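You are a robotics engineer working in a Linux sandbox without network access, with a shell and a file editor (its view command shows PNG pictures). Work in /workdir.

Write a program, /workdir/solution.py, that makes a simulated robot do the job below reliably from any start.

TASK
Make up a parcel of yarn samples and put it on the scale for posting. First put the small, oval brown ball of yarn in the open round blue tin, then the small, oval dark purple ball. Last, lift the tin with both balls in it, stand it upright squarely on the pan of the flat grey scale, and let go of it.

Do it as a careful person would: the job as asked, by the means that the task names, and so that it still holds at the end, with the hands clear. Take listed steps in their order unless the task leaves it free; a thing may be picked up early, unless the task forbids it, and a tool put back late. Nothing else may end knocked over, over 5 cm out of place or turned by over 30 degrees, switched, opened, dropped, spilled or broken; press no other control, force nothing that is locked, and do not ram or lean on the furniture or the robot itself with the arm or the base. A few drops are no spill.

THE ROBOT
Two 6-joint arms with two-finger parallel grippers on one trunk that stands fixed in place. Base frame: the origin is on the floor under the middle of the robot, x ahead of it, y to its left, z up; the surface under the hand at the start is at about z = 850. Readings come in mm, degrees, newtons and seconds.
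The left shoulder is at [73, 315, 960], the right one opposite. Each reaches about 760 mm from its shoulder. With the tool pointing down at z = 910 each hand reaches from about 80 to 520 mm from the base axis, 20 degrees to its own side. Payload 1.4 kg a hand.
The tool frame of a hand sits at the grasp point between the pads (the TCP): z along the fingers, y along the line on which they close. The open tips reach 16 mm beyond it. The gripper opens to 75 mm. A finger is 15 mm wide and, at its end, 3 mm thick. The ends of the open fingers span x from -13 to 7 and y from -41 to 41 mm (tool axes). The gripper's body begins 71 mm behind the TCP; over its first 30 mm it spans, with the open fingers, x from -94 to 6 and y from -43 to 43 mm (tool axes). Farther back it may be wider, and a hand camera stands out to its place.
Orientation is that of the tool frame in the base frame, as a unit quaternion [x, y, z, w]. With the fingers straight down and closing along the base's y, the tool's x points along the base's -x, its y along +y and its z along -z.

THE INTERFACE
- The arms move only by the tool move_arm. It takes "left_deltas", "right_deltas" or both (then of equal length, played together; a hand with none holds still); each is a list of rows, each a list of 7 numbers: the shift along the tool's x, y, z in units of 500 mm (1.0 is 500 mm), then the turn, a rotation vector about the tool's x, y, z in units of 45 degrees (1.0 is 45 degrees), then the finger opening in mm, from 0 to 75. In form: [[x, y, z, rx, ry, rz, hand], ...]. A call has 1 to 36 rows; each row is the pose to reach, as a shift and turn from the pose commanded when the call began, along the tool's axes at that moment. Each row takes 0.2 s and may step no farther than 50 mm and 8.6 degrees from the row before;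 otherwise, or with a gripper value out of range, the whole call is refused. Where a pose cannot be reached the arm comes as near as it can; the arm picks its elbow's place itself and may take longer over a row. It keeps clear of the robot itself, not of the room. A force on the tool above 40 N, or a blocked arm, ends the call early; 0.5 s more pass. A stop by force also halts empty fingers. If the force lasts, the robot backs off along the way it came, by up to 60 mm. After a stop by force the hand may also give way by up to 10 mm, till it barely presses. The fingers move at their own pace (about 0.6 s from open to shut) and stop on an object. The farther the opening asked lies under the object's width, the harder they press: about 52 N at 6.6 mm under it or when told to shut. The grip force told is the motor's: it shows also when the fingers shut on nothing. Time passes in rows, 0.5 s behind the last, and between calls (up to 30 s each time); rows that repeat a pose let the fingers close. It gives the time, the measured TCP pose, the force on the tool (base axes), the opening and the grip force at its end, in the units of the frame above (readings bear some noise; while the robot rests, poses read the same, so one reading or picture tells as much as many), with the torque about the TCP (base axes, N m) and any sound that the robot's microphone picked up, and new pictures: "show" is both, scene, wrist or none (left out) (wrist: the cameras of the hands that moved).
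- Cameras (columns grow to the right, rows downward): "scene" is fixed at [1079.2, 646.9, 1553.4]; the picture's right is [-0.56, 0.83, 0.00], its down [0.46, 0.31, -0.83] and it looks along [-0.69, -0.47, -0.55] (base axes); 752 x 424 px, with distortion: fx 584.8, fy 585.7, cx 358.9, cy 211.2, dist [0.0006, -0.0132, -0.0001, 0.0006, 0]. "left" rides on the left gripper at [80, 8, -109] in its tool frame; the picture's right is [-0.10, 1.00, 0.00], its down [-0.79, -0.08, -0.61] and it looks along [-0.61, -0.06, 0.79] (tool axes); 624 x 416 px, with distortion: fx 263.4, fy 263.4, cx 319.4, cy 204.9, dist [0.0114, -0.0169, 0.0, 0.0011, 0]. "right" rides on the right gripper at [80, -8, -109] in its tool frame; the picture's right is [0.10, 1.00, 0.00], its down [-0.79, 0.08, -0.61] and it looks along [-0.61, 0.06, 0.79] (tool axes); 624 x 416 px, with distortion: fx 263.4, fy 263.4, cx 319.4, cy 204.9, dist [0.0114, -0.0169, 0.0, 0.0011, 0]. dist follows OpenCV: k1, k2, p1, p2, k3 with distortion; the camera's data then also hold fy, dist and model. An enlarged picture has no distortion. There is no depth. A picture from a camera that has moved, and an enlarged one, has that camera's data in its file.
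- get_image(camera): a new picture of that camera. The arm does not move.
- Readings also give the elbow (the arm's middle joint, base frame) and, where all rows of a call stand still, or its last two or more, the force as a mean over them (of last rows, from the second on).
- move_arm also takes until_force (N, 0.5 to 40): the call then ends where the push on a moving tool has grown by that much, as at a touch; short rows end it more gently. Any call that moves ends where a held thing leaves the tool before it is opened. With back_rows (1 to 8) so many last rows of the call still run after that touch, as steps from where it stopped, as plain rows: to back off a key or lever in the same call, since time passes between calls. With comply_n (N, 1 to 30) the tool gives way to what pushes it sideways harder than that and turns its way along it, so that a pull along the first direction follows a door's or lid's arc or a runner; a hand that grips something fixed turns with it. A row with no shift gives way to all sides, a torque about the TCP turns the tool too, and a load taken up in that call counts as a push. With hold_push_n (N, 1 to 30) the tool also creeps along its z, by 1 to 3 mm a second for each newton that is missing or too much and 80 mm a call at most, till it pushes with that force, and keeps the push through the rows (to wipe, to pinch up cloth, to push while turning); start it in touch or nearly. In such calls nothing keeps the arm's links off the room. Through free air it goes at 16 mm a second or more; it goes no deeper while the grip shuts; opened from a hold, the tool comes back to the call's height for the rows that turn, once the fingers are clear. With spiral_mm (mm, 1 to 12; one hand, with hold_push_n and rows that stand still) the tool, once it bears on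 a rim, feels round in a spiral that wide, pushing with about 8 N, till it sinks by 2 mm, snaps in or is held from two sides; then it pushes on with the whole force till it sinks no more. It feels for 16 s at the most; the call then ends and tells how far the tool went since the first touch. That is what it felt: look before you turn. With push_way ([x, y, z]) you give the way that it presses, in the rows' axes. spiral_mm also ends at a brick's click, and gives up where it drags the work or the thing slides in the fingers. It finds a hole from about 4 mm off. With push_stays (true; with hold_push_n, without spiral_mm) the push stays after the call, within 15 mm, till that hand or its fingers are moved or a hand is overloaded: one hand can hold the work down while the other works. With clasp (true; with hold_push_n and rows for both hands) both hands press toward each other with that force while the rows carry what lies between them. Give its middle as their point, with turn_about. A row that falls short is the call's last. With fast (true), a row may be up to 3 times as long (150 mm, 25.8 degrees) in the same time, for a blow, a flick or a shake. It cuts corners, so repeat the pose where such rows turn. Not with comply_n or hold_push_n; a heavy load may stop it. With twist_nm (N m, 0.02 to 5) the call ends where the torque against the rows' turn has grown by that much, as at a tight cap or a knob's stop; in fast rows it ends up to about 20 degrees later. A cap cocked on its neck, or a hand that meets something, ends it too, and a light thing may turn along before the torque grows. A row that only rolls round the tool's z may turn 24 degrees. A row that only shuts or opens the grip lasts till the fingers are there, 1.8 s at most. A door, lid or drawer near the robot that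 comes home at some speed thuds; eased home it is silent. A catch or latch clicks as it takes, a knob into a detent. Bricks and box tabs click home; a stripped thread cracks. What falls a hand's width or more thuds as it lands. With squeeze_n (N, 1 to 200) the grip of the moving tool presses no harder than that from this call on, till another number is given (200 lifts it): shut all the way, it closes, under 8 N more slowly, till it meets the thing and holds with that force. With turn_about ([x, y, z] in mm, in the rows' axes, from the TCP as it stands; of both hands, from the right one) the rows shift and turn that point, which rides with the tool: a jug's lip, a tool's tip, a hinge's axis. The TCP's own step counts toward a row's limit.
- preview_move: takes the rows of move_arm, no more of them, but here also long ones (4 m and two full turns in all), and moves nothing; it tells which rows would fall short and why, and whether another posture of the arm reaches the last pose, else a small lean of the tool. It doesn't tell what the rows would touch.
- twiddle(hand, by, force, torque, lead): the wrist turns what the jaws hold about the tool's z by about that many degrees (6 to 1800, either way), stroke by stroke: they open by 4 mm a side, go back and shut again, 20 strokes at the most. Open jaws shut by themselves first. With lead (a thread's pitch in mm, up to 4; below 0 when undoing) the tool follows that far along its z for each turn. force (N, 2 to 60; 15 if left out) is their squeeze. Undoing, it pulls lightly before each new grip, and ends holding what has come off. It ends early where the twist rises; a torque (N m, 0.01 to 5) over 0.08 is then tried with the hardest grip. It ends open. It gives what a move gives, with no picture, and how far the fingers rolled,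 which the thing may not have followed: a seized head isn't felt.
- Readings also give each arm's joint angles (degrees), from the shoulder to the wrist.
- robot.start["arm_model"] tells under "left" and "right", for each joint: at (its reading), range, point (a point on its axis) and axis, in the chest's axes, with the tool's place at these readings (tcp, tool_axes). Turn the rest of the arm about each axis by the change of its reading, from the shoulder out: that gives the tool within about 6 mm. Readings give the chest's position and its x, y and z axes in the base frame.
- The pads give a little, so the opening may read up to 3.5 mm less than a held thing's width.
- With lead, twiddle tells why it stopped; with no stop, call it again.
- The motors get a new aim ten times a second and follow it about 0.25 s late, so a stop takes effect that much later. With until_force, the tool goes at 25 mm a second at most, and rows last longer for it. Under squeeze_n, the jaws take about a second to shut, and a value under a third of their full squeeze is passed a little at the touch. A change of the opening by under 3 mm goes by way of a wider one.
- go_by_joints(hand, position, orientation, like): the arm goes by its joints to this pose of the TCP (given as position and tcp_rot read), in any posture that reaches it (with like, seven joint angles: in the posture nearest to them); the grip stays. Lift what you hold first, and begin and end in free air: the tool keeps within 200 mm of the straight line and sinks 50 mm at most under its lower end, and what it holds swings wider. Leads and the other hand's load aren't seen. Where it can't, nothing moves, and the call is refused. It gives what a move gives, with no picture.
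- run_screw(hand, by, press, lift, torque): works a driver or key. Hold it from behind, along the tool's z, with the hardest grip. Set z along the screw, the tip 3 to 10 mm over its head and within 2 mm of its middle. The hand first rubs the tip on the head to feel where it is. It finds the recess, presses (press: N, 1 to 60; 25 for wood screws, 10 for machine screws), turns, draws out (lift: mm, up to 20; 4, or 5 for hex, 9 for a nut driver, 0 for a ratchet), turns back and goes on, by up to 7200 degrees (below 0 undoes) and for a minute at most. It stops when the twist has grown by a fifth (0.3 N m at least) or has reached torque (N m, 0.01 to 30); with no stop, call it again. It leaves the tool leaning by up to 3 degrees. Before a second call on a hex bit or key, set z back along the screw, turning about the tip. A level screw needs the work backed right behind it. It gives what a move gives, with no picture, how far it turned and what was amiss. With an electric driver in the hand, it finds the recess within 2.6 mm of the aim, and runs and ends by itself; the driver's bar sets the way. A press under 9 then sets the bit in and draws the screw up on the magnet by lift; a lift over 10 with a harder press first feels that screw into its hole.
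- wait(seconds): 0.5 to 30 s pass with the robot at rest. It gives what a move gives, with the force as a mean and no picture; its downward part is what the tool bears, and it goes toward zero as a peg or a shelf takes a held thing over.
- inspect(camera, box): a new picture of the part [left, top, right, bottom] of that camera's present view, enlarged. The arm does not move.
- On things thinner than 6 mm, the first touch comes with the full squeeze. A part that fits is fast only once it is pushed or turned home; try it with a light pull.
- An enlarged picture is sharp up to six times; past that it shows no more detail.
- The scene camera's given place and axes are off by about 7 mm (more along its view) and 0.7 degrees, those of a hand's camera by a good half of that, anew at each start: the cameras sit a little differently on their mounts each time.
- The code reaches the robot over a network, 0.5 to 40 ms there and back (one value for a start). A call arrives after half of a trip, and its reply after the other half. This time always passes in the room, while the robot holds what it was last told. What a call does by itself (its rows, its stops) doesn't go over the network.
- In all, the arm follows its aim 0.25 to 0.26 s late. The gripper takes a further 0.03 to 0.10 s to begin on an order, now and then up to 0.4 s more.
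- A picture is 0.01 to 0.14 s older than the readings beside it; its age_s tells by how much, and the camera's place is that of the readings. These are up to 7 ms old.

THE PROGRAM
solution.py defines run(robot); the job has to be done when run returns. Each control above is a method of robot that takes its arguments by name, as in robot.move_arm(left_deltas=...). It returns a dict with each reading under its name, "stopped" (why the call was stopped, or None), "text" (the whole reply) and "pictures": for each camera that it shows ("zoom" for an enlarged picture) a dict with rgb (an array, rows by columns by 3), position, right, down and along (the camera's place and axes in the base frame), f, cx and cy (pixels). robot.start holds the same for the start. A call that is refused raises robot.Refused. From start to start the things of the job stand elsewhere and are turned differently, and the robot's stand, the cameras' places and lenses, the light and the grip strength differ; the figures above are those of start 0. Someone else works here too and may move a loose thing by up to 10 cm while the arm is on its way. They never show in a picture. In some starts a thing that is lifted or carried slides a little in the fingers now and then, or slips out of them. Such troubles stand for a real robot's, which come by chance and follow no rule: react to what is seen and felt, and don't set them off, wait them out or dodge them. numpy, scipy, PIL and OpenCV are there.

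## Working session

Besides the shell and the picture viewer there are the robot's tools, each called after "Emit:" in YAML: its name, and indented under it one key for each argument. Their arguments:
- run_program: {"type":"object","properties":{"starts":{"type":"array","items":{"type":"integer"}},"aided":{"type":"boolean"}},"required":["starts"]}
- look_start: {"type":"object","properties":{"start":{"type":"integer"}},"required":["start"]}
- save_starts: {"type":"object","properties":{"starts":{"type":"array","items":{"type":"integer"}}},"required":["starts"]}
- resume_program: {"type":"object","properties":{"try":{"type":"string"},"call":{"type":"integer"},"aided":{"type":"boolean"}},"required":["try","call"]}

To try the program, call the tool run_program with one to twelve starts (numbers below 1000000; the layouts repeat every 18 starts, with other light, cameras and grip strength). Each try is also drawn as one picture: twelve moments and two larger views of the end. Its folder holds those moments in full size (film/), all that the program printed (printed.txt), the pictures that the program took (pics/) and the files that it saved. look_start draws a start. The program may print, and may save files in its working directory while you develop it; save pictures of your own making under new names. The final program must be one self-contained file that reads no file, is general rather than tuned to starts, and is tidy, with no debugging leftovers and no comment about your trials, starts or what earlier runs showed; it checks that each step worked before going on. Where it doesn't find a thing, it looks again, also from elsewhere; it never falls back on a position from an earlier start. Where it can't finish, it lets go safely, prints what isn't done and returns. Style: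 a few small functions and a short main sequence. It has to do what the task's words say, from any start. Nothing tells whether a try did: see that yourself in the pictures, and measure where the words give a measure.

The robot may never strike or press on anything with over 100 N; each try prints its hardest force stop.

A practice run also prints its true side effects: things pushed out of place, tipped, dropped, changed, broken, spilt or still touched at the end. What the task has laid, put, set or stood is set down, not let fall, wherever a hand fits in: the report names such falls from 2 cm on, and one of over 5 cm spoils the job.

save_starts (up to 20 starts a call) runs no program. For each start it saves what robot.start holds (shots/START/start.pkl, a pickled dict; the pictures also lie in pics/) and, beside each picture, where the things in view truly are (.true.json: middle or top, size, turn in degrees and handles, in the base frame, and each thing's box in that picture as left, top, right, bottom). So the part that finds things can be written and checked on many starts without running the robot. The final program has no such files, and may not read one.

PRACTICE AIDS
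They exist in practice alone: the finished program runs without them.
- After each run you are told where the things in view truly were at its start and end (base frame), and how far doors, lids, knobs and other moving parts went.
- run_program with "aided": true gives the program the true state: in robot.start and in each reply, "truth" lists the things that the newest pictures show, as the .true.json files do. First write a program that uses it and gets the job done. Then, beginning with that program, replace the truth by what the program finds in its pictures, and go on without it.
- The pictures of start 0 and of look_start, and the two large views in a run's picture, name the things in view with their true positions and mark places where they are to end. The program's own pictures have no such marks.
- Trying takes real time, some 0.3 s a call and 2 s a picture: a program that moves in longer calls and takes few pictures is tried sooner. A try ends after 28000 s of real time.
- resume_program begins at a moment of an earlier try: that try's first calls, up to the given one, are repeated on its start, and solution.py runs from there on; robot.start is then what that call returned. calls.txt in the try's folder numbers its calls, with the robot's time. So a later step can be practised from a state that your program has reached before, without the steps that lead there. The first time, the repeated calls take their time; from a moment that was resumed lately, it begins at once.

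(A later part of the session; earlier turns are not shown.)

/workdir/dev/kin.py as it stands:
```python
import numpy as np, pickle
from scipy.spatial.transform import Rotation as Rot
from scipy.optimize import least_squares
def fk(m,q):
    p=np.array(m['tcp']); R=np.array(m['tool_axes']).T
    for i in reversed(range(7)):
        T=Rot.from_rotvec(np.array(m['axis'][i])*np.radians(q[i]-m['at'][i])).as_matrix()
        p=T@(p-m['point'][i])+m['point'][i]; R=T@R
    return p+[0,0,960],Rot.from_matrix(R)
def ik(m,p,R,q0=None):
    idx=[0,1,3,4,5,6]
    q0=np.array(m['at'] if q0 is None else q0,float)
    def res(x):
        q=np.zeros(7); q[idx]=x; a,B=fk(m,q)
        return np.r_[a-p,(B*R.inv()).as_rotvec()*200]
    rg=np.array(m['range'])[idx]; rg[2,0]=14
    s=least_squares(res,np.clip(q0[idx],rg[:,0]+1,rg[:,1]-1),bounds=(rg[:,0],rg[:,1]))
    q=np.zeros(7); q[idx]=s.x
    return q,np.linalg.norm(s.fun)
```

```bash
cd /workdir && cat > dev/core.py <<'E'
"""Put the brown and then the purple ball of yarn in the blue tin, and stand the tin on the scale.

Lengths are in mm, angles in degrees and places in the robot's base frame.
"""
from collections import namedtuple
from itertools import product

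import cv2
import numpy as np
from scipy import ndimage
from scipy.optimize import least_squares
from scipy.spatial.transform import Rotation

UP = np.array([0.0, 0.0, 1.0])
TABLE_Z = 850.0
TRAVEL_Z = 1010.0                       # the hand and a held ball pass over the tin at this height
TIN_RADIUS, TIN_HEIGHT, TIN_FLOOR = 83.0, 90.0, 4.0
TIN_LIFT = 55.0                         # enough for a sagging tin to clear the scale
SQUARELY = 9.0                          # how far the tin may stand from the middle of the pan
WORK_AREA = [np.array([x, y, TABLE_Z]) for x in (420, 600, 780) for y in range(-450, 451, 180)]

Pose = namedtuple("Pose", "position turn opening")


class Trouble(Exception):
    """A step went wrong; the message says how."""


# ---------------------------------------------------------------- geometry

def unit(degrees):
    angle = np.radians(degrees)
    return np.stack([np.cos(angle), np.sin(angle), 0 * angle], -1)


def bearing(vector):
    return np.degrees(np.arctan2(vector[1], vector[0]))


def apart(a, b):
    """Level distance between two places."""
    return np.hypot(a[0] - b[0], a[1] - b[1])


def attitude(heading, tilt, lean=0):
    """Fingers down, then tilted forward along the heading and leant to its left."""
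    return Rotation.from_euler("ZXY", [heading, lean, 180 - tilt], degrees=True)


def project(view, points):
    rays = points - view["position"]
    depth = np.maximum(rays @ view["along"], 1.0)
    return np.stack([view["f"] * (rays @ view["right"]) / depth + view["cx"],
                     view["f"] * (rays @ view["down"]) / depth + view["cy"]], -1)


def px_per_mm(view, point):
    return view["f"] / max((point - view["position"]) @ view["along"], 1.0)


# ---------------------------------------------------------------- seeing

def zoom(robot, camera, point, half):
    """An enlarged picture reaching `half` mm around a point, for the camera placed as at the start."""
    view = robot.start["pictures"][camera]
    size = np.array(view["rgb"].shape[1::-1])
    reach = np.minimum(half * px_per_mm(view, point), size / 2)
    middle = np.clip(project(view, point), reach, size - reach)
    box = [int(edge) for edge in (*(middle - reach), *(middle + reach))]
    return robot.inspect(camera=camera, box=box)["pictures"]["zoom"]


def tints(view, blur):
    """Red and blue relative to green, as logarithms."""
    red, green, blue = np.log(cv2.GaussianBlur(view["rgb"].astype(np.float32), (0, 0), blur) + 1).transpose(2, 0, 1)
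    return red - green, blue - green


def morph(mask, operation, size):
    disc = cv2.getStructuringElement(cv2.MORPH_ELLIPSE, (int(size) | 1,) * 2)
    return cv2.morphologyEx(mask.astype(np.uint8), operation, disc) > 0


class Thing:
    """A thing of known shape, found by laying its outline on the edge of a colour mask.

    A pose is (x, y, z, tilt about x, tilt about y, yaw); `slack` is how freely each may be fitted.
    """
    place, yaw = None, 0.0

    def fit(self, view, near, span):
        """The best pose within `span` of a place, and the share of its outline that the picture bears out."""
        mask = self.mask(view, px_per_mm(view, near))
        edge = np.where(mask, 0.5 - ndimage.distance_transform_edt(mask), ndimage.distance_transform_edt(~mask) - 0.5)

        def gaps(pose):
            turn = Rotation.from_euler("XYZ", pose[3:], degrees=True).as_matrix()
            pixels = self.outline(view, pose[:3], turn)
            return ndimage.map_coordinates(edge, pixels.T[::-1], order=1, cval=np.inf) / px_per_mm(view, pose[:3])

        def misfit(pose, used, reach):
            gap = np.clip(gaps(pose)[used], -50, 50)
            return np.r_[gap / np.hypot(1, gap / reach), min(reach, 3) * (pose - guess) / self.slack]

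        steps = np.linspace(-span, span, 2 * round(span / self.stride) + 1)
        guesses = [np.r_[near + (dx, dy, 0), 0, 0, yaw] for dx, dy, yaw in product(steps, steps, self.yaws)]
        pose = guess = min(guesses, key=lambda guess: np.minimum(np.abs(gaps(guess)), self.stride).sum())
        for reach in (8, 3, 1.5):
            pose = least_squares(misfit, pose, bounds=(guess - 3 * self.slack, guess + 3 * self.slack),
                                 args=(np.abs(gaps(pose)) < 25, reach), max_nfev=25).x
        gap = np.abs(gaps(pose))
        return pose, np.sum(gap < 2.5) / max(np.isfinite(gap).sum(), 0.6 * len(gap))

    def see(self, view, near, span, pivot=None):
        """Note where the picture shows the thing. Things stand level, so any tilt is the hand's, about `pivot`."""
        pose, share = self.fit(view, near, span)
        if share < self.least_share:
            return False
        pivot = pose[:3] if pivot is None else pivot
        self.place = pivot + Rotation.from_euler("XY", pose[3:5], degrees=True).inv().apply(pose[:3] - pivot)
        self.yaw = pose[5]
        return True


class Ball(Thing):
    """A ball of yarn lying on its side; its place is its middle."""
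    height, size, stride, least_share = 19.0, 50.0, 14.0, 0.6
    slack, yaws = np.array([20, 20, 6, 0.01, 0.01, 20]), range(-90, 90, 30)

    def __init__(self, colour, length, radius, taper):
        self.colour, self.name, self.handled = colour, colour + " ball", False
        along, around = (grid.ravel() for grid in np.meshgrid(np.linspace(-1, 1, 9), np.radians(range(0, 360, 20))))
        girth = radius * (1 - taper * along ** 2)
        self.surface = np.c_[along * length / 2, girth * np.cos(around), girth * np.sin(around)]

    def mask(self, view, scale):
        """Brown yarn differs from the wood by its strands, purple yarn by its hue; shaded ends are near black."""
        light = view["rgb"].astype(np.float32).mean(-1)
        black, usual = np.percentile(light, [0.2, 50])
        dark = cv2.GaussianBlur(light, (0, 0), 2) < black + 0.17 * (usual - black)
        red, blue = tints(view, 2)
        if self.colour == "brown":
            fine, coarse = (cv2.GaussianBlur(np.log(light + 15), (0, 0), blur) for blur in (0.7, 1.6))
            texture = cv2.medianBlur(np.clip(4000 * np.abs(fine - coarse), 0, 255).astype(np.uint8), 13)
            strands = texture > max(70, 3 * np.median(texture))
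            yarn = strands & (blue < -0.05) & (red > 0.05) & (red < 0.42) | dark & (blue < 0.01)
        else:
            yarn = (blue > -0.01) & ((red > 0.07) & (red - blue < 0.33) | dark)
        return morph(ndimage.binary_fill_holes(morph(yarn, cv2.MORPH_CLOSE, 4 * scale)), cv2.MORPH_OPEN, 18 * scale)

    def outline(self, view, place, turn):
        middle, ways = project(view, place), unit(np.arange(0, 360, 7.5))[:, :2]
        extent = ((project(view, self.surface @ turn.T + place) - middle) @ ways.T).max(0)
        return middle + ways * (extent / np.maximum(ways @ ways.T, 1e-3)).min(1)[:, None]


class Tin(Thing):
    """The tin; its place is the middle of its foot."""
    name, height, size, stride, least_share = "tin", 0.0, 130.0, 14.0, 0.5
    slack, yaws = np.array([20, 20, 10, 4, 4, 0.01]), [0]

    def mask(self, view, scale):
        red, blue = tints(view, 0.8)
        return ndimage.binary_fill_holes(morph(blue - red > 0.16, cv2.MORPH_CLOSE, 5))

    def outline(self, view, place, turn):
        """The border of the part of the blue wall that faces the camera."""
        eye = (view["position"] - place) @ turn
        spread = np.degrees(np.arccos(min(0.9, TIN_RADIUS / np.hypot(*eye[:2]))))
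        foot = TIN_RADIUS * unit(bearing(eye) + np.linspace(-spread, spread, 30))
        sides = foot[[0, -1], None] + np.linspace(5, TIN_HEIGHT - 5, 12)[:, None] * UP
        return project(view, np.vstack([foot, foot + TIN_HEIGHT * UP, *sides]) @ turn.T + place)


class Scale(Thing):
    """The scale; its place is the middle of its top."""
    name, height, size, stride, least_share = "scale", 18.0, 130.0, 20.0, 0.55
    slack, yaws = np.array([20, 20, 10, 4, 4, 15]), range(-90, 90, 15)

    def mask(self, view, scale):
        red, blue = tints(view, 0.8)
        light, wood = view["rgb"].mean(-1), blue - red < -0.3
        pale = ~wood & (blue - red < 0.16) & (light > np.median(light[wood] if wood.any() else light))
        return ndimage.binary_fill_holes(morph(pale, cv2.MORPH_OPEN, 5))

    def outline(self, view, place, turn):
        """The straight stretches of the top's edge."""
        run = np.linspace(-1, 1, 16)[:, None]
        edges = np.vstack([run * (92, 0, 0) + (0, 85, 0), run * (0, 67, 0) + (110, 0, 0)])
        return project(view, np.vstack([edges, -edges]) @ turn.T + place)

    def pan(self):
        """The middle of the pan, which lies beyond the display that faces the robot."""
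        return self.place + 18 * unit((self.yaw + 90) % 180 - 90)


# ---------------------------------------------------------------- moving

class Arm:
    def __init__(self, robot, side):
        self.robot, self.side, self.other = robot, side, None
        self.base = np.add(robot.start["chest position"], [*robot.start["arm_model"][side]["point"][0][:2], 0])
        self.read(robot.start)
        self.start = Pose(self.position, self.turn, self.width)
        self.opening, self.taken_at, self.parked = 75, None, False

    def read(self, reply):
        self.position = np.array(reply[self.side + "_position"])
        self.turn = Rotation.from_quat(reply[self.side + "_tcp_rot"])
        self.width = reply[self.side + "_gripper_width"]

    def heading(self, place):
        return bearing(place - self.base)

    def spare_reach(self, position, turn):
        """About how far a pose is from stretching the arm out or bending its wrist to the stop."""
        wrist = position - self.base - turn.apply([44, 0, 166])
        fingers = turn.apply(UP)
        pointing = np.arctan2(fingers[2], fingers @ unit(bearing(wrist)))
        out, up = np.hypot(*wrist[:2]) - 20 - 74 * np.cos(pointing), wrist[2] - 74 * np.sin(pointing)
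        span = np.hypot(out, up)
        forearm = np.arctan2(up, out) - np.arccos(min(1, (span ** 2 + 252 ** 2 - 264 ** 2) / (2 * 252 * span)))
        return min(516 - span, 5 * (101 - np.degrees(forearm - pointing)))

    def above(self, place, turn, z):
        """The point at height z over a place, drawn in as far as the arm's reach demands."""
        points = [np.r_[place[:2], z] - inward * unit(self.heading(place)) for inward in range(0, 300, 5)]
        return max(points, key=lambda point: min(self.spare_reach(point, turn), 10))

    def play(self, rows):
        reply = self.robot.move_arm(**{self.side + "_deltas": [[*row, self.opening] for row in rows]})
        self.read(reply)
        self.parked = False
        if reply["stopped"]:
            raise Trouble(f"the {self.side} arm stopped: {reply['stopped']}")

    def go(self, position, turn, within=12, pace=25):
        """Move in a straight line, and again while the soft joints leave the hand off its aim."""
        for _ in range(3):
            shift = self.turn.inv().apply(position - self.position)
            swing = (self.turn.inv() * turn).as_rotvec(degrees=True)
            count = int(np.clip(max(1.5 * np.linalg.norm(shift) / pace, np.linalg.norm(swing) / 5) + 1, 1, 35))
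            shares = (1 - np.cos(np.pi * np.r_[1:count + 1, count] / count)) / 2
            self.play([[*(share * shift / 500), *(share * swing / 45)] for share in shares])
            if np.linalg.norm(position - self.position) < within:
                return

    def grip(self, opening):
        self.opening = opening
        self.play([[0] * 6] * 2)

    def holds(self):
        return self.opening == 0 and self.width > 1.5

    def rise(self):
        for z in (TRAVEL_Z - 30, TRAVEL_Z):
            if self.position[2] < z - 15:
                self.go(self.above(self.position, self.turn, z), self.turn)

    def park(self):
        """Swing out to the arm's own side, clear of the work and of the scene camera's view."""
        if not self.parked:
            self.rise()
            outward = np.copysign(55, self.base[1])
            self.go(np.r_[(self.base + 250 * unit(outward))[:2], TRAVEL_Z], attitude(outward, 20))
            self.parked = True

    def picture(self, place, half):
        as_at_start = self.start.position + (self.start.turn * self.turn.inv()).apply(place - self.position)
        return zoom(self.robot, self.side, as_at_start, half)

    def look(self, thing, near, span):
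        return thing.see(self.picture(near, thing.size + span), near, span, self.position)

    def face(self, place):
        """Go to where the hand's camera has a good view of a place."""
        self.other.park()
        self.rise()
        turn = attitude(self.heading(place), 25)
        self.go(self.above(place - 115 * unit(self.heading(place)), turn, TRAVEL_Z), turn)


# ---------------------------------------------------------------- finding

def likely_places(arm, thing):
    """Where the thing was last, then where the scene camera shows it, then all over the work area."""
    last = thing.place
    if last is not None:
        yield last
    start = arm.base + (450, -0.4 * arm.base[1], 0) if last is None else last
    spots = sorted((spot + thing.height * UP for spot in WORK_AREA), key=lambda spot: apart(spot, start))
    for spot in spots:
        arm.park()
        arm.other.park()
        if thing.see(zoom(arm.robot, "scene", spot, thing.size + 100), spot, 100):
            yield np.r_[thing.place[:2], spot[2]]
    yield from spots


def locate(arm, thing):
    """Measure the thing with a hand's camera, searching for it if need be."""
    for place in likely_places(arm, thing):
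        viewer = arm if apart(arm.base, place) < 720 else min(arm, arm.other, key=lambda a: apart(a.base, place))
        for _ in range(3):
            viewer.face(place)
            if not viewer.look(thing, place, 90):
                break
            if apart(thing.place, place) < 45:
                return
            place = thing.place
    raise Trouble(f"the {thing.name} is nowhere to be seen")


def lies_inside(arm, ball, tin):
    """Look down into the tin for a patch of the ball's colour on the grey lining."""
    turn = attitude(arm.heading(tin.place), 25 if apart(arm.base, tin.place) < 520 else 35)
    arm.go(arm.above(tin.place, turn, tin.place[2] + TIN_HEIGHT + 50), turn)
    view = arm.picture(tin.place, tin.size)
    mouth = np.zeros(view["rgb"].shape[:2], np.uint8)
    rim = tin.place + TIN_HEIGHT * UP + (TIN_RADIUS - 10) * unit(np.arange(0, 360, 10))
    cv2.fillConvexPoly(mouth, project(view, rim).astype(np.int32), 1)
    red, blue = (tint - np.median(tint[mouth > 0]) for tint in tints(view, 2))
    yarn = (red > 0.07) & (blue < -0.06 if ball.colour == "brown" else blue > 0.02)
    scale = px_per_mm(view, tin.place)
    return morph(yarn & (mouth > 0), cv2.MORPH_OPEN, 12 * scale).sum() / scale ** 2 > 400


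# ---------------------------------------------------------------- planning

def hand_edges(opening):
    """Points along the fingers, the gripper's body and its camera, in tool axes."""
    side = opening / 2
    corners = np.array([(-13, side + 3, 16), (7, side + 3, 16), (3, side + 24, -56), (6, 55, -71),
                        (6, 15, -95), (80, 20, -95)])
    edges = np.linspace(corners[:-1], corners[1:], 8).reshape(-1, 3)
    return np.vstack([edges, edges * (1, -1, 1)])


def safest(arm, poses, tin, hover, load=np.empty((0, 3))):
    """The first pose that is well within reach and whose way in keeps clear of the tin; else the least cramped."""
    def room(pose):
        way = np.linspace(pose.position, arm.above(pose.position, pose.turn, hover), 10)
        points = way[:, None] + pose.turn.apply(np.vstack([hand_edges(pose.opening), load])) - tin.place
        gap = np.hypot(np.hypot(points[..., 0], points[..., 1]) - TIN_RADIUS,
                       np.maximum(points[..., 2] - TIN_HEIGHT, 0))
        return min(arm.spare_reach(pose.position, pose.turn), gap.min(), 12)

    pose = max(poses, key=room)
    if arm.spare_reach(pose.position, pose.turn) < -10:
        raise Trouble(f"the {arm.side} arm cannot reach that far")
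    return pose


def ball_grasp(arm, ball, tin):
    """Across the ball's waist; beside the tin the hand opens less and leans away."""
    radial = arm.heading(ball.place)
    heading = radial + (ball.yaw - radial + 90) % 180 - 90
    hands = [(75, 0), (62, 0), (62, 10), (62, -10), (56, 20), (56, -20)]
    poses = [Pose(ball.place + (8 + 0.3 * abs(lean)) * UP, attitude(heading + skew, tilt, lean), opening)
             for skew, (opening, lean), tilt in product((0, 20, -20), hands, (25, 30, 35, 40, 45, 15, 5))]
    return safest(arm, poses, tin, TRAVEL_Z - 30)


def ball_berth(arm, tin, load, side):
    """On the tin's floor to one side, the hand leaning toward the middle to keep off the rim."""
    heading, poses = arm.heading(tin.place), []
    for offset, tilt, ahead in product((28, 20, 10), range(20, 46, 5), (5, 15, -5, -15)):
        turn = attitude(heading, tilt, side * offset / 2)
        floor = tin.place + side * offset * unit(heading + 90) + ahead * unit(heading) + TIN_FLOOR * UP
        poses.append(Pose(floor - turn.apply(load)[:, 2].min() * UP, turn, 50))
    return safest(arm, poses, tin, tin.place[2] + TIN_HEIGHT + 50, load)


def rim_pose(arm, foot, swing, tilt):
    """The fingers astride the near wall of a tin that stands at `foot`."""
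    heading = arm.heading(foot) + swing
    wall = foot + (TIN_RADIUS - 2) * unit(heading + np.copysign(90, swing))
    return Pose(wall + (TIN_HEIGHT - 22) * UP, attitude(heading, tilt), 50)


def rim_style(arm, *feet):
    """The swing and tilt of a rim grasp with which the arm can lift the tin at all these places."""
    def room(style):
        poses = [rim_pose(arm, foot, *style) for foot in feet]
        return min(30, *(arm.spare_reach(pose.position + TIN_LIFT * UP, pose.turn) for pose in poses))

    style = max(product((45, -45, 30, -30), range(25, 51, 5)), key=room)
    if room(style) < -10:
        raise Trouble(f"the {arm.side} arm cannot reach both the tin and the scale")
    return style


def handier(arm, *things):
    return min(arm, arm.other, key=lambda a: max(apart(a.base, thing.place) for thing in things))


# ---------------------------------------------------------------- handling

def hover_over(arm, thing, plan, height):
    """Bring the hand over the thing, make sure that it is still there, and return the pose to go down to."""
    for _ in range(4):
        locate(arm, thing)
        pose, planned_for = plan(), thing.place
        if not arm.holds():
            arm.opening = pose.opening
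        arm.go(arm.above(pose.position, pose.turn, TRAVEL_Z), pose.turn)
        arm.go(arm.above(pose.position, pose.turn, thing.place[2] + height), pose.turn, within=6)
        if arm.look(thing, thing.place, 25) and apart(thing.place, planned_for) < 25:
            return pose._replace(position=pose.position + thing.place - planned_for)
    raise Trouble(f"the {thing.name} cannot be measured from close by")


def take(arm, thing, pose):
    arm.go(pose.position, pose.turn, within=3.5, pace=15)
    arm.grip(0)
    if not arm.holds():
        raise Trouble(f"the fingers missed the {thing.name}")
    arm.taken_at = pose._replace(position=arm.position)


def set_down(arm, pose, sink=0):
    """Lower what the hand holds, aiming `sink` mm deeper to pass its weight on, and let go."""
    arm.go(pose.position - sink * UP, pose.turn, within=4, pace=10)
    if not arm.holds():
        raise Trouble("the hand lost what it held")
    arm.grip(pose.opening)
    arm.rise()


def recover(arm):
    """Put back whatever the hand still holds, and draw it clear."""
    try:
        if arm.holds() and arm.taken_at:
            arm.go(arm.above(arm.taken_at.position, arm.taken_at.turn, arm.position[2]), arm.taken_at.turn, pace=15)
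            arm.go(arm.taken_at.position, arm.taken_at.turn, within=4, pace=10)
        if arm.opening == 0:
            arm.grip(50)
        arm.rise()
    except Trouble as trouble:
        print(trouble)


def pack(arm, ball, tin, side):
    """One round of laying a ball in the tin; True once it is seen to lie there."""
    locate(arm, tin)
    if ball.handled and lies_inside(handier(arm, tin) if apart(arm.base, tin.place) >= 720 else arm, ball, tin):
        return True
    locate(arm, ball)
    arm = handier(arm, ball, tin)
    grasp = hover_over(arm, ball, lambda: ball_grasp(arm, ball, tin), 80)
    take(arm, ball, grasp)
    ball.handled = True
    load = grasp.turn.inv().apply(Rotation.from_euler("Z", ball.yaw, degrees=True).apply(ball.surface)
                                  + ball.place - arm.position)
    set_down(arm, hover_over(arm, tin, lambda: ball_berth(arm, tin, load, side), TIN_HEIGHT + 50))
    return False


def weigh(arm, tin, scale):
    """One round of standing the tin on the scale; True once it is seen to stand squarely on the pan."""
    if scale.place is None:
        locate(arm, scale)
    locate(arm, tin)
    if apart(tin.place, scale.pan()) < SQUARELY:
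        return True
    style = rim_style(arm, tin.place, scale.pan())
    grasp = hover_over(arm, tin, lambda: rim_pose(arm, tin.place, *style), TIN_HEIGHT + 40)
    take(arm, tin, grasp)
    berth = rim_pose(arm, scale.pan(), *style)
    carry_z = berth.position[2] - scale.height + TIN_LIFT
    arm.go(np.r_[grasp.position[:2], carry_z], grasp.turn, within=6, pace=12)
    arm.go(np.r_[berth.position[:2], carry_z], berth.turn, within=5, pace=15)
    tin.place = scale.pan()
    set_down(arm, berth, sink=8)
    return False


def persist(step, arm, *things):
    for _ in range(7):
        try:
            if step(arm, *things):
                return True
        except Trouble as trouble:
            print(trouble)
            recover(arm)
            recover(arm.other)
    return False


def run(robot):
    left, right = Arm(robot, "left"), Arm(robot, "right")
    left.other, right.other = right, left
    tin, scale = Tin(), Scale()
    steps = {"put the brown ball in the tin": (pack, left, Ball("brown", 90, 21, 0.3), tin, 1),
             "put the purple ball in the tin": (pack, left, Ball("purple", 67, 20.3, 0.4), tin, -1),
             "stand the tin squarely on the scale": (weigh, right, tin, scale)}
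    for name, step in list(steps.items()):
        if not persist(*step):
            print("Not done:", "; ".join(steps))
            break
        del steps[name]
    for arm in (left, right):
        persist(lambda arm: arm.park() or True, arm)
E
cat > dev/tail.py <<'E'


# ======== dev harness ========
import pickle, traceback, builtins
_out = open('full.txt', 'w'); _log = []; _known = {}
_names = {'brown ball': 'walnut yarn ball', 'purple ball': 'damson yarn ball', 'tin': 'sample tin', 'scale': 'yarn scale'}
def _p(*a):
    builtins.print(*a, file=_out, flush=True)
def print(*a):
    builtins.print(*a); _p('!!', *a)
def _f(v, n=0):
    return str([float(x) if n else int(x) for x in np.round(v, n)]).replace(' ', '')
class _Spy:
    def __init__(s, r): s.r = r; s.start = r.start; s.last = r.start; s.note(r.start)
    def note(s, rep):
        t = rep.get('truth', []); t = t['things'] if isinstance(t, dict) else t
        for x in t:
            if x['name'] in _names.values():
                c = np.array(x['centre']); o = _known.get(x['name'])
                if o is not None and np.abs(c - o['centre']).max() > 2: _p('      TRUTH', x['name'], _f(o['centre']), '->', _f(c), x.get('yaw'), x.get('tilt'))
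                _known[x['name']] = x
    def move_arm(s, **k):
        s.last = s.r.move_arm(**k); s.note(s.last)
        x = [l for l in s.last['text'].split('\n') if 'reach' in l or 'sound' in l or 'heard' in l]
        if x or s.last['stopped']: _p('      TEXT', x, s.last['stopped'])
        return s.last
    def get_image(s, **k):
        rep = s.r.get_image(**k); s.note(rep); return rep
    def inspect(s, **k):
        rep = s.r.inspect(**k); s.note(rep)
        v = dict(rep['pictures']['zoom'])
        _log.append(dict(cam=k['camera'], view=v, truth=dict(_known), t=s.last['t'], tag='', last={a: b for a, b in s.last.items() if a not in ('pictures', 'arm_model', 'text', 'truth')}))
        return rep
_see, _fit, _go, _grip, _inside = Thing.see, Thing.fit, Arm.go, Arm.grip, lies_inside
def _fit2(s, view, near, span):
    pose, share = _fit(s, view, near, span)
    _log[-1].setdefault('fits', []).append(dict(name=s.name, near=near, span=span, pose=pose, share=share)); _log[-1]['tag'] += s.name + str(span)
    s._last = pose, share
    return pose, share
def _see2(s, view, near, span, *a, **k):
    ok = _see(s, view, near, span, *a, **k); pose, share = s._last
    T = _known.get(_names[s.name]); err = ''
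    if T is not None and ok: err = 'ERR' + _f(s.place - T['centre'] - {'tin': -45, 'scale': 9}.get(s.name, 0) * UP)
    _p(f'   see#{len(_log)-1}', _log[-1]['cam'], s.name, 'near', _f(near), span, '->', _f(s.place if ok else pose[:3]), _f(pose[3:], 1), round(share, 2), 'OK' if ok else 'no', err)
    return ok
def _go2(s, position, turn, *a, **k):
    t0 = s.robot.last['t']
    try: return _go(s, position, turn, *a, **k)
    finally:
        e = turn.as_euler('ZXY', degrees=True); z = turn.apply(UP); y = turn.apply([0, 1, 0])
        _p(f"{t0:.0f}-{s.robot.last['t']:.0f}", s.side[0], _f(position), 'hd', round(bearing(y) - 90), 'tilt', round(np.degrees(np.arccos(-z[2]))), 'err', _f(s.position - position), 'F', _f(s.robot.last[s.side + '_wrist_force']), 'w', s.width)
def _grip2(s, o):
    try: _grip(s, o)
    finally: _p('   grip', o, s.width, _f(s.position))
    if DEV_PICS and o == 0: s.picture(s.position, 300); _log[-1]['tag'] = 'held'
def lies_inside(arm, ball, tin):
    r = _inside(arm, ball, tin); _log[-1].update(tag='inside ' + ball.colour, tin=tin.place, result=r); _p(f'   inside#{len(_log)-1}', ball.colour, r); return r
Thing.see, Thing.fit, Arm.go, Arm.grip = _see2, _fit2, _go2, _grip2
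_run = run
DEV_PICS = True
def run(robot):
    try: _run(_Spy(robot))
    except Exception:
        print(traceback.format_exc())
    finally: pickle.dump(_log, open('log2.pkl', 'wb'))
E
cat > dev/t_plan.py <<'E'
import sys,pickle,json,time; sys.path.insert(0,'dev')
from core import *
import kin
class R: pass
for s in range(18):
    r=R(); r.start=pickle.load(open(f'shots/{s}/start.pkl','rb'))
    T={x['name']:x for x in json.load(open(f'shots/{s}/pics/000_scene.true.json'))['things']}
    L,Rr=Arm(r,'left'),Arm(r,'right'); tin=Tin(); tin.place=np.array(T['sample tin']['centre'])-45*UP
    line=f'{s:2d}'
    def chk(arm,p,turn):
        m=r.start['arm_model'][arm.side]; q0=np.array(m['at']); q0[0]=arm.heading(p)*(1 if arm.side=='right' else -1); q0[6]=0
        return '' if kin.ik(m,p,turn,q0)[1]<1.5 else '!IK'
    for n,b,side in (('walnut yarn ball',Ball('brown',90,21,.3),1),('damson yarn ball',Ball('purple',67,20,.4),-1)):
        b.place=np.array(T[n]['centre']); g=ball_grasp(L,b,tin); e=g.turn.as_euler('ZXY',degrees=True)
        load=g.turn.inv().apply(b.surface+b.place-g.position)
        p=ball_berth(L,tin,load,side); e2=p.turn.as_euler('ZXY',degrees=True); h=L.heading(tin.place); d=p.position-tin.place
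        hv=L.above(p.position,p.turn,990)
        line+=f' | pick t{180-e[2]:.0f} l{e[1]:.0f} o{g.opening}{chk(L,g.position,g.turn)}{chk(L,L.above(g.position,g.turn,1010),g.turn)} put t{180-e2[2]:.0f} off{d@unit(h+90):.0f} a{d@unit(h):.0f} z{d[2]:.0f} in{apart(hv,p.position):.0f}{chk(L,p.position,p.turn)}{chk(L,hv,p.turn)}'
    pan=np.array(T['yarn scale pan']['top']); st=rim_style(Rr,tin.place,pan)
    for f in (tin.place,pan):
        p=rim_pose(Rr,f,*st); line+=chk(Rr,p.position+55*UP,p.turn)
    print(line,st)
E
time python dev/t_plan.py
```

```text
 0 | pick t25 l0 o75 put t20 off10 a-5 z33 in15 | pick t25 l0 o75 put t20 off-20 a-15 z32 in5 (45, 45)
 1 | pick t40 l0 o62 put t25 off10 a-5 z37 in20 | pick t30 l0 o75 put t20 off-10 a-5 z32 in45 (45, 25)
 2 | pick t25 l0 o75 put t25 off10 a-5 z33 in10 | pick t25 l0 o75 put t20 off-20 a-15 z32 in20 (45, 25)
 3 | pick t25 l0 o62 put t20 off10 a-5 z33 in20 | pick t45 l-10 o62 put t20 off-28 a-5 z39 in15 (45, 45)
 4 | pick t25 l0 o75 put t20 off10 a5 z33 in40 | pick t25 l0 o75 put t20 off-20 a-15 z32 in20 (45, 35)
 5 | pick t25 l0 o75 put t25 off10 a5 z33 in45 | pick t25 l0 o75 put t25 off-10 a-15 z32 in25 (45, 40)
 6 | pick t25 l0 o75 put t20 off20 a-15 z33 in0 | pick t35 l0 o75 put t20 off-20 a-15 z33 in0 (45, 35)
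 7 | pick t25 l0 o75 put t25 off10 a-5 z33 in10 | pick t25 l0 o75 put t20 off-10 a-5 z32 in35 (45, 25)
 8 | pick t25 l0 o75 put t20 off20 a-15 z33 in0 | pick t25 l0 o75 put t20 off-20 a-15 z32 in0 (45, 25)
 9 | pick t25 l0 o75 put t30 off10 a-5 z33 in30 | pick t25 l0 o75 put t25 off-10 a-5 z32 in55 (45, 25)
10 | pick t25 l0 o75 put t25 off10 a-5 z33 in20 | pick t45 l-10 o62 put t20 off-20 a-5 z39 in40 (45, 45)
11 | pick t25 l0 o75 put t20 off20 a-15 z33 in0 | pick t25 l0 o75 put t20 off-20 a-15 z32 in0 (45, 25)
12 | pick t25 l0 o75 put t20 off20 a-15 z33 in0 | pick t25 l0 o75 put t20 off-20 a-15 z32 in0 (45, 25)
13 | pick t25 l0 o75 put t20 off10 a-5 z33 in25 | pick t25 l0 o75 put t20 off-20 a-15 z32 in15 (45, 30)
14 | pick t25 l0 o62 put t20 off20 a-15 z33 in0 | pick t25 l0 o75 put t20 off-20 a-15 z32 in0 (45, 25)
15 | pick t25 l0 o75 put t20 off20 a-15 z33 in0 | pick t25 l0 o62 put t20 off-20 a-15 z32 in0 (45, 45)
16 | pick t25 l0 o75 put t30 off10 a-5 z33 in15 | pick t45 l-10 o62 put t25 off-10 a-5 z37 in40 (45, 45)
17 | pick t25 l0 o75 put t25 off10 a-5 z33 in20 | pick t45 l-10 o62 put t20 off-20 a-5 z39 in40 (45, 45)
real	0m32.027s
user	0m31.816s
sys	0m0.228s
```

```bash
cd /workdir && python - <<'E'
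import sys,pickle,glob,re; sys.path.insert(0,'dev')
from core import *
ims=[]
for run in sorted(glob.glob('runs/00[34]*')):
    n=0
    for tag,r,last in pickle.load(open(run+'/log.pkl','rb')):
        k,p=list(r['pictures'].items())[0]
        if k=='zoom' and tag=='in tin' and n<1:
            n+=1
            im=cv2.convertScaleAbs(p['rgb'][:,:,::-1].copy(),alpha=1.8)
            R=Rotation.from_quat(last['left_tcp_rot']); P=R.apply(hand_edges(last['left_gripper_width']))+last['left_position']
            T=[x for x in r['truth'] if x['name']=='sample tin'][0]; c=np.array(T['centre'])-45*UP
            t=Tin(); q,s=t.fit(p,c,25)
            for u in project(p,P+q[:3]-c): cv2.circle(im,tuple(u.round().astype(int)),2,(0,0,255),-1)
            ims.append(im[:,150:600])
cols=3
while len(ims)%cols: ims.append(np.zeros_like(ims[0]))
cv2.imwrite('dev/a.png',np.vstack([np.hstack(ims[i:i+cols]) for i in range(0,len(ims),cols)]))
E
```

```text
(no output)
```

View /workdir/dev/a.png

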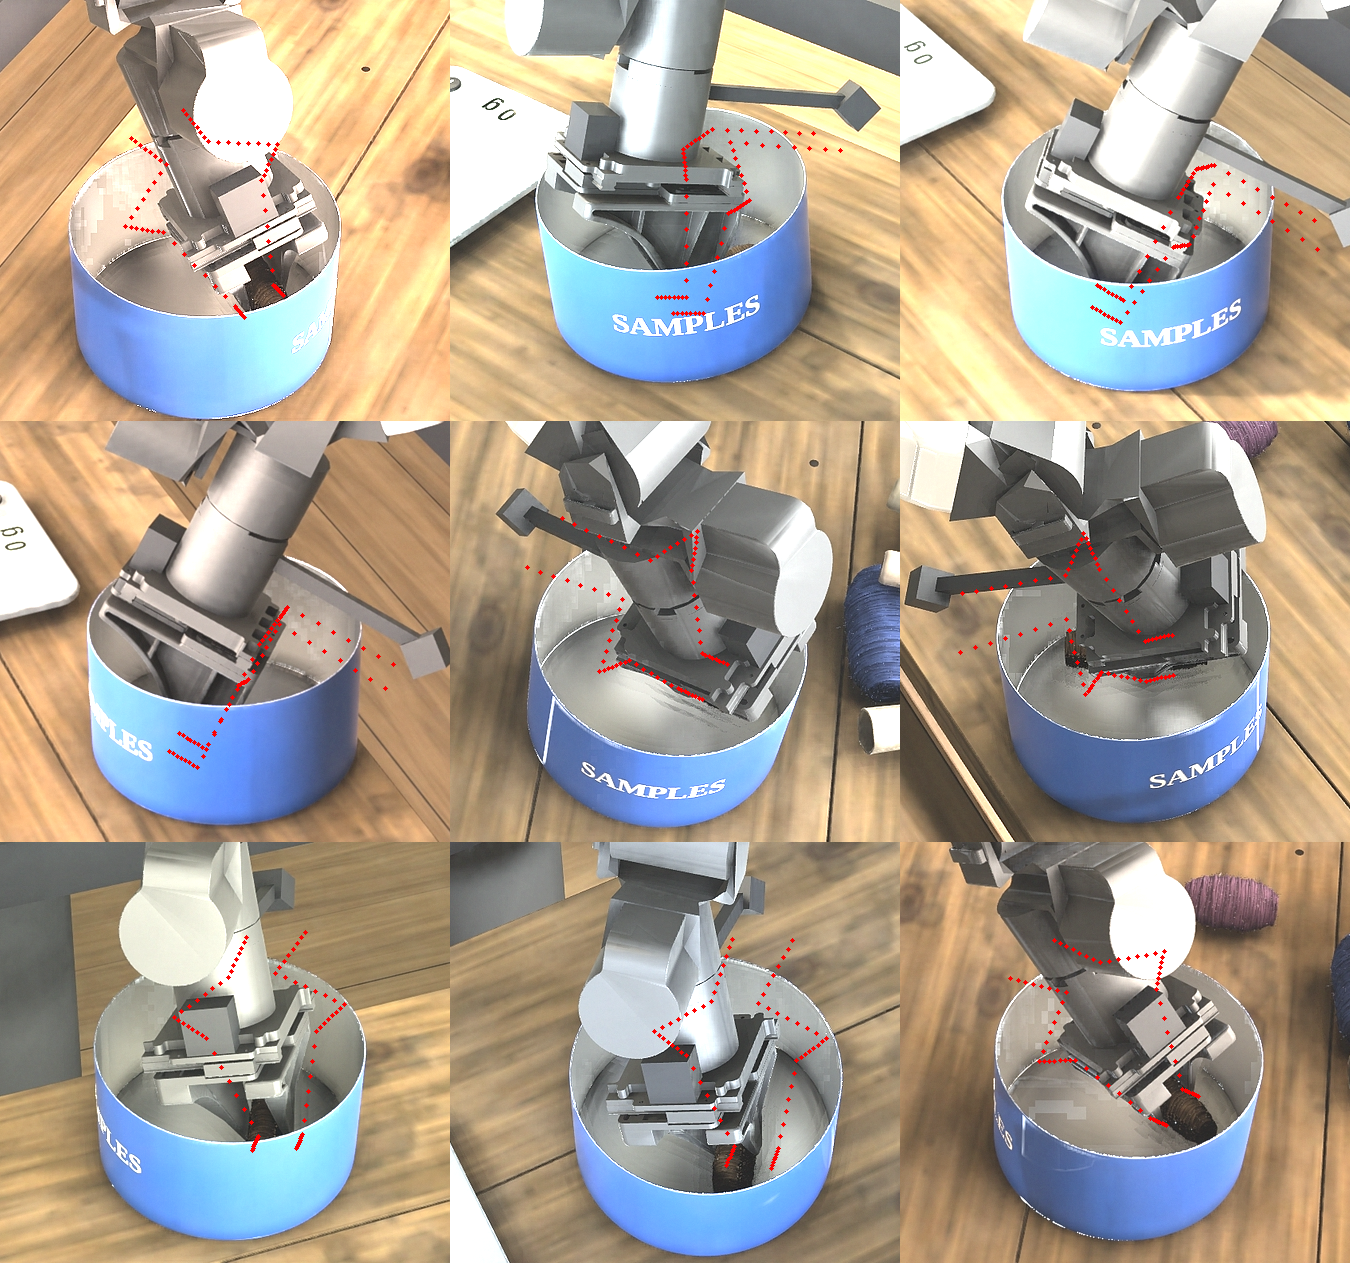

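```bash
cd /workdir && python - <<'E'
import re
s=open('dev/core.py').read()
s=s.replace('''    corners = np.array([(-13, side + 3, 16), (7, side + 3, 16), (3, side + 24, -56), (6, 55, -71),
                        (6, 15, -95), (80, 20, -95)])''','''    corners = np.array([(-13, side + 3, 16), (7, side + 3, 16), (3, side + 24, -56), (-90, side + 24, -60),
                        (6, 43, -71), (6, 10, -106), (68, 12, -106), (80, 18, -96)])''')
s=s.replace('''    """The first pose that is well within reach and whose way in keeps clear of the tin; else the least cramped."""''','''    """A pose within reach whose way in from `hover` keeps clear of the tin; earlier poses are preferred."""''')
s=s.replace('''        return min(arm.spare_reach(pose.position, pose.turn), gap.min(), 12)

    pose = max(poses, key=room)
''','''        return min(arm.spare_reach(pose.position, pose.turn) + 4, gap.min(), 13)

    pose = poses[np.argmax([room(pose) for pose in poses] - np.linspace(0, 6, len(poses)))]
''')
s=s.replace("(25, 30, 35, 40, 45, 15, 5))]","(25, 30, 35, 40, 44, 48, 15, 5))]")
open('dev/core.py','w').write(s)
s=open('dev/t_plan.py').read()
s=s.replace("        m=r.start","        return ''\n        m=r.start")
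open('dev/t_plan.py','w').write(s)
E
time python dev/t_plan.py; cat dev/core.py dev/tail.py > solution.py
```

```text
 0 | pick t25 l0 o75 put t20 off28 a5 z33 in20 | pick t25 l0 o75 put t20 off-28 a5 z32 in20 (45, 45)
 1 | pick t25 l-10 o62 put t30 off28 a5 z35 in5 | pick t30 l0 o75 put t25 off-28 a-5 z32 in20 (45, 25)
 2 | pick t25 l0 o75 put t25 off28 a5 z33 in15 | pick t25 l0 o75 put t20 off-28 a5 z32 in40 (45, 25)
 3 | pick t25 l0 o62 put t20 off28 a5 z33 in25 | pick t48 l0 o75 put t20 off-28 a5 z37 in25 (45, 45)
 4 | pick t25 l0 o75 put t25 off28 a5 z33 in15 | pick t25 l0 o75 put t20 off-28 a5 z32 in35 (45, 35)
 5 | pick t25 l0 o75 put t30 off20 a-5 z33 in5 | pick t25 l0 o75 put t25 off-28 a-5 z32 in30 (45, 40)
 6 | pick t25 l0 o75 put t20 off28 a5 z33 in10 | pick t35 l0 o75 put t20 off-28 a5 z33 in10 (45, 35)
 7 | pick t25 l0 o75 put t25 off28 a5 z33 in15 | pick t25 l0 o75 put t20 off-28 a5 z32 in40 (45, 25)
 8 | pick t25 l0 o75 put t20 off28 a5 z33 in0 | pick t25 l0 o75 put t20 off-28 a5 z32 in0 (45, 25)
 9 | pick t25 l0 o75 put t35 off10 a-5 z35 in10 | pick t25 l0 o75 put t30 off-20 a-5 z32 in30 (45, 25)
10 | pick t25 l0 o75 put t25 off28 a5 z33 in25 | pick t48 l0 o75 put t20 off-28 a5 z37 in50 (45, 45)
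11 | pick t25 l0 o75 put t20 off28 a5 z33 in5 | pick t25 l0 o75 put t20 off-28 a5 z32 in5 (45, 25)
12 | pick t25 l0 o75 put t20 off28 a5 z33 in5 | pick t25 l0 o75 put t20 off-28 a5 z32 in5 (45, 25)
13 | pick t25 l0 o75 put t25 off28 a5 z33 in10 | pick t25 l0 o75 put t20 off-28 a5 z32 in30 (45, 30)
14 | pick t25 l0 o62 put t20 off28 a5 z33 in0 | pick t25 l0 o75 put t20 off-28 a5 z32 in0 (45, 25)
15 | pick t25 l0 o75 put t20 off28 a5 z33 in15 | pick t25 l0 o62 put t20 off-28 a5 z32 in15 (45, 45)
16 | pick t25 l0 o75 put t30 off20 a-5 z33 in15 | pick t48 l0 o75 put t25 off-28 a5 z35 in50 (45, 45)
17 | pick t25 l0 o75 put t25 off28 a5 z33 in25 | pick t48 l0 o75 put t20 off-28 a5 z37 in50 (45, 45)
real	0m35.171s
user	0m35.248s
sys	0m0.113s
```

Emit:
run_program:
  starts: [19,21,27,32]
  aided: true

```text
start 19: the program ran to its end; ended at 177 s after 105 calls; force stops 0; side effects: none; picture: runs/006_start19/film.png
truly, at the start (base frame, mm): walnut yarn ball middle [485.0, 100.0, 869.0], turned -90.0 degrees; sample tin middle [468.0, -48.0, 895.0], turned 159.0 degrees; damson yarn ball middle [603.0, 100.0, 869.0], turned -90.0 degrees; yarn scale pan top [558.0, -350.0, 868.0], turned -90.0 degrees; yarn scale tare button middle [454.0, -405.0, 869.0], slid to -0.0 (shut 0.0, open 2.0); yarn scale middle [540.0, -350.0, 859.0], turned -90.0 degrees; rust yarn cop middle [635.0, 525.0, 876.0], turned 83.0 degrees; lint roller middle [702.0, -549.0, 876.0], turned 0.0 degrees; wad of wool waste middle [395.0, -705.0, 857.0], turned 10.0 degrees; navy yarn ball middle [706.0, 26.0, 873.0], turned -173.0 degrees; wad of wool waste middle [510.0, -715.0, 857.0], turned -90.0 degrees; lint roller drum middle [758.0, -549.0, 876.0], turned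 to -0.0 degrees (shut 0.0, open 360.0); wad of wool waste middle [450.0, -735.0, 857.0], turned -40.0 degrees
truly, at the end (base frame, mm): walnut yarn ball middle [584.0, -337.0, 891.0], turned -166.0 degrees; sample tin middle [560.0, -348.0, 913.0], turned 124.0 degrees; damson yarn ball middle [531.0, -352.0, 891.0], turned 13.0 degrees; yarn scale pan top [558.0, -350.0, 868.0], turned -90.0 degrees; yarn scale tare button middle [454.0, -405.0, 869.0], slid to -0.0 (shut 0.0, open 2.0); wad of wool waste middle [395.0, -705.0, 857.0], turned 10.0 degrees; wad of wool waste middle [450.0, -735.0, 857.0], turned -40.0 degrees; yarn scale middle [540.0, -350.0, 859.0], turned -90.0 degrees; wad of wool waste middle [510.0, -715.0, 857.0], turned -90.0 degrees; rust yarn cop middle [635.0, 525.0, 876.0], turned 83.0 degrees
truly, parts that move: yarn scale tare button slides from 0 (shut) to 2 (open) mm: -0 at the start, -0 to -0 on the way, -0 at the end; lint roller drum turns from 0 (shut) to 360 (open) degrees: -0 at the start, -0 to -0 on the way, -0 at the end

start 21: the program ran to its end; ended at 427 s after 292 calls; force stops 0; side effects: none; picture: runs/006_start21/film.png
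truly, at the start (base frame, mm): walnut yarn ball middle [585.0, 200.0, 869.0], turned -90.0 degrees; sample tin middle [509.0, 58.0, 895.0], turned 0.0 degrees; damson yarn ball middle [703.0, 200.0, 869.0], turned -90.0 degrees; yarn scale pan top [658.0, -250.0, 868.0], turned -90.0 degrees; yarn scale tare button middle [554.0, -305.0, 869.0], slid to -0.0 (shut 0.0, open 2.0); yarn scale middle [640.0, -250.0, 859.0], turned -90.0 degrees; wad of wool waste middle [495.0, -605.0, 857.0], turned 10.0 degrees; wad of wool waste middle [550.0, -635.0, 857.0], turned -40.0 degrees; wad of wool waste middle [610.0, -615.0, 857.0], turned -90.0 degrees; lint roller middle [802.0, -449.0, 876.0], turned 0.0 degrees; navy yarn ball middle [806.0, 126.0, 873.0], turned -173.0 degrees
truly, at the end (base frame, mm): walnut yarn ball middle [591.0, 4.0, 873.0], turned -132.0 degrees; sample tin middle [556.0, -28.0, 895.0], turned 3.0 degrees; damson yarn ball middle [529.0, -56.0, 874.0], turned -114.0 degrees; yarn scale pan top [658.0, -250.0, 868.0], turned -90.0 degrees; wad of wool waste middle [495.0, -605.0, 857.0], turned 10.0 degrees; wad of wool waste middle [550.0, -635.0, 857.0], turned -40.0 degrees; yarn scale tare button middle [554.0, -305.0, 869.0], slid to -0.0 (shut 0.0, open 2.0)
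truly, parts that move: yarn scale tare button slides from 0 (shut) to 2 (open) mm: -0 at the start, -0 to -0 on the way, -0 at the end; lint roller drum turns from 0 (shut) to 360 (open) degrees: -0 at the start, -0 to -0 on the way, -0 at the end
the tin cannot be measured from close by
the tin cannot be measured from close by
the tin cannot be measured from close by
the right arm stopped: stopped in row 18 (right hand): the held thing left the tool; the commanded pose is now the measured one
the tin cannot be measured from close by
the tin cannot be measured from close by
the tin cannot be measured from close by
Not done: stand the tin squarely on the scale

start 27: the program ran to its end; ended at 375 s after 265 calls; force stops 1, the hardest at 40 N; side effects: none; picture: runs/006_start27/film.png
truly, at the start (base frame, mm): walnut yarn ball middle [435.0, 150.0, 869.0], turned -90.0 degrees; sample tin middle [500.0, -64.0, 895.0], turned -80.0 degrees; damson yarn ball middle [553.0, 150.0, 869.0], turned -90.0 degrees; yarn scale pan top [508.0, -300.0, 868.0], turned -90.0 degrees; yarn scale tare button middle [404.0, -355.0, 869.0], slid to -0.0 (shut 0.0, open 2.0); yarn scale middle [490.0, -300.0, 859.0], turned -90.0 degrees; rust yarn cop middle [585.0, 575.0, 876.0], turned 83.0 degrees; navy yarn ball middle [656.0, 76.0, 873.0], turned -173.0 degrees; maroon yarn cop middle [749.0, 377.0, 873.0], turned -6.0 degrees; lint roller middle [652.0, -499.0, 876.0], turned 0.0 degrees; shaggy cream yarn cop middle [795.0, 148.0, 885.0], turned 74.0 degrees; cornflower blue yarn cop middle [829.0, 225.0, 869.0], turned -87.0 degrees; silver marl yarn cop middle [788.0, 90.0, 914.0], turned 83.0 degrees; lint roller drum middle [708.0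, -499.0, 876.0], turned to -0.0 degrees (shut 0.0, open 360.0)
truly, at the end (base frame, mm): walnut yarn ball middle [570.0, -278.0, 891.0], turned -163.0 degrees; sample tin middle [526.0, -291.0, 913.0], turned -109.0 degrees; damson yarn ball middle [527.0, -290.0, 891.0], turned 21.0 degrees; yarn scale pan top [508.0, -300.0, 868.0], turned -90.0 degrees; wad of wool waste middle [345.0, -655.0, 857.0], turned 10.0 degrees; yarn scale tare button middle [404.0, -355.0, 869.0], slid to -0.0 (shut 0.0, open 2.0); wad of wool waste middle [400.0, -685.0, 857.0], turned -40.0 degrees; yarn scale middle [490.0, -300.0, 859.0], turned -90.0 degrees; rust yarn cop middle [585.0, 575.0, 876.0], turned 83.0 degrees; lint roller middle [652.0, -499.0, 876.0], turned 0.0 degrees
truly, parts that move: yarn scale tare button slides from 0 (shut) to 2 (open) mm: -0 at the start, -0 to -0 on the way, -0 at the end; lint roller drum turns from 0 (shut) to 360 (open) degrees: -0 at the start, -0 to -0 on the way, -0 at the end
the right arm stopped: stopped in row 1 (right hand): the force on the tool passed its limit at 40 N (the readings are from after the stop); the commanded pose is now the measured one
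the tin cannot be measured from close by
the tin cannot be measured from close by
the tin cannot be measured from close by
the tin cannot be measured from close by
the tin cannot be measured from close by
the tin cannot be measured from close by
Not done: stand the tin squarely on the scale

start 32: the program ran to its end; ended at 486 s after 335 calls; force stops 0; side effects: none; picture: runs/006_start32/film.png
truly, at the start (base frame, mm): walnut yarn ball middle [435.0, 250.0, 869.0], turned -90.0 degrees; sample tin middle [416.0, 98.0, 895.0], turned -119.0 degrees; damson yarn ball middle [553.0, 250.0, 869.0], turned -90.0 degrees; yarn scale pan top [508.0, -200.0, 868.0], turned -90.0 degrees; yarn scale tare button middle [404.0, -255.0, 869.0], slid to -0.0 (shut 0.0, open 2.0); yarn scale middle [490.0, -200.0, 859.0], turned -90.0 degrees; wad of wool waste middle [345.0, -555.0, 857.0], turned 10.0 degrees; wad of wool waste middle [400.0, -585.0, 857.0], turned -40.0 degrees; wad of wool waste middle [460.0, -565.0, 857.0], turned -90.0 degrees; lint roller middle [652.0, -399.0, 876.0], turned 0.0 degrees; navy yarn ball middle [656.0, 176.0, 873.0], turned -173.0 degrees; lint roller drum middle [708.0, -399.0, 876.0], turned to -0.0 degrees (shut 0.0, open 360.0)
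truly, at the end (base frame, mm): walnut yarn ball middle [437.0, 246.0, 869.0], turned -77.0 degrees; sample tin middle [416.0, 98.0, 895.0], turned -119.0 degrees; damson yarn ball middle [553.0, 250.0, 869.0], turned -90.0 degrees; yarn scale pan top [508.0, -200.0, 868.0], turned -90.0 degrees; wad of wool waste middle [345.0, -555.0, 857.0], turned 10.0 degrees; wad of wool waste middle [400.0, -585.0, 857.0], turned -40.0 degrees; wad of wool waste middle [460.0, -565.0, 857.0], turned -90.0 degrees; yarn scale tare button middle [404.0, -255.0, 869.0], slid to -0.0 (shut 0.0, open 2.0); empty paper tube middle [550.0, -690.0, 864.0], turned 90.0 degrees; rust yarn cop middle [585.0, 675.0, 876.0], turned 83.0 degrees; lint roller middle [652.0, -399.0, 876.0], turned 0.0 degrees; yarn scale middle [490.0, -200.0, 859.0], turned -90.0 degrees
truly, parts that move: yarn scale tare button slides from 0 (shut) to 2 (open) mm: -0 at the start, -0 to -0 on the way, -0 at the end; lint roller drum turns from 0 (shut) to 360 (open) degrees: -0 at the start, -0 to -0 on the way, -0 at the end
the tin cannot be measured from close by
the tin cannot be measured from close by
the tin cannot be measured from close by
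the tin cannot be measured from close by
the tin cannot be measured from close by
the tin cannot be measured from close by
the tin cannot be measured from close by
Not done: put the brown ball in the tin; put the purple ball in the tin; stand the tin squarely on the scale
```

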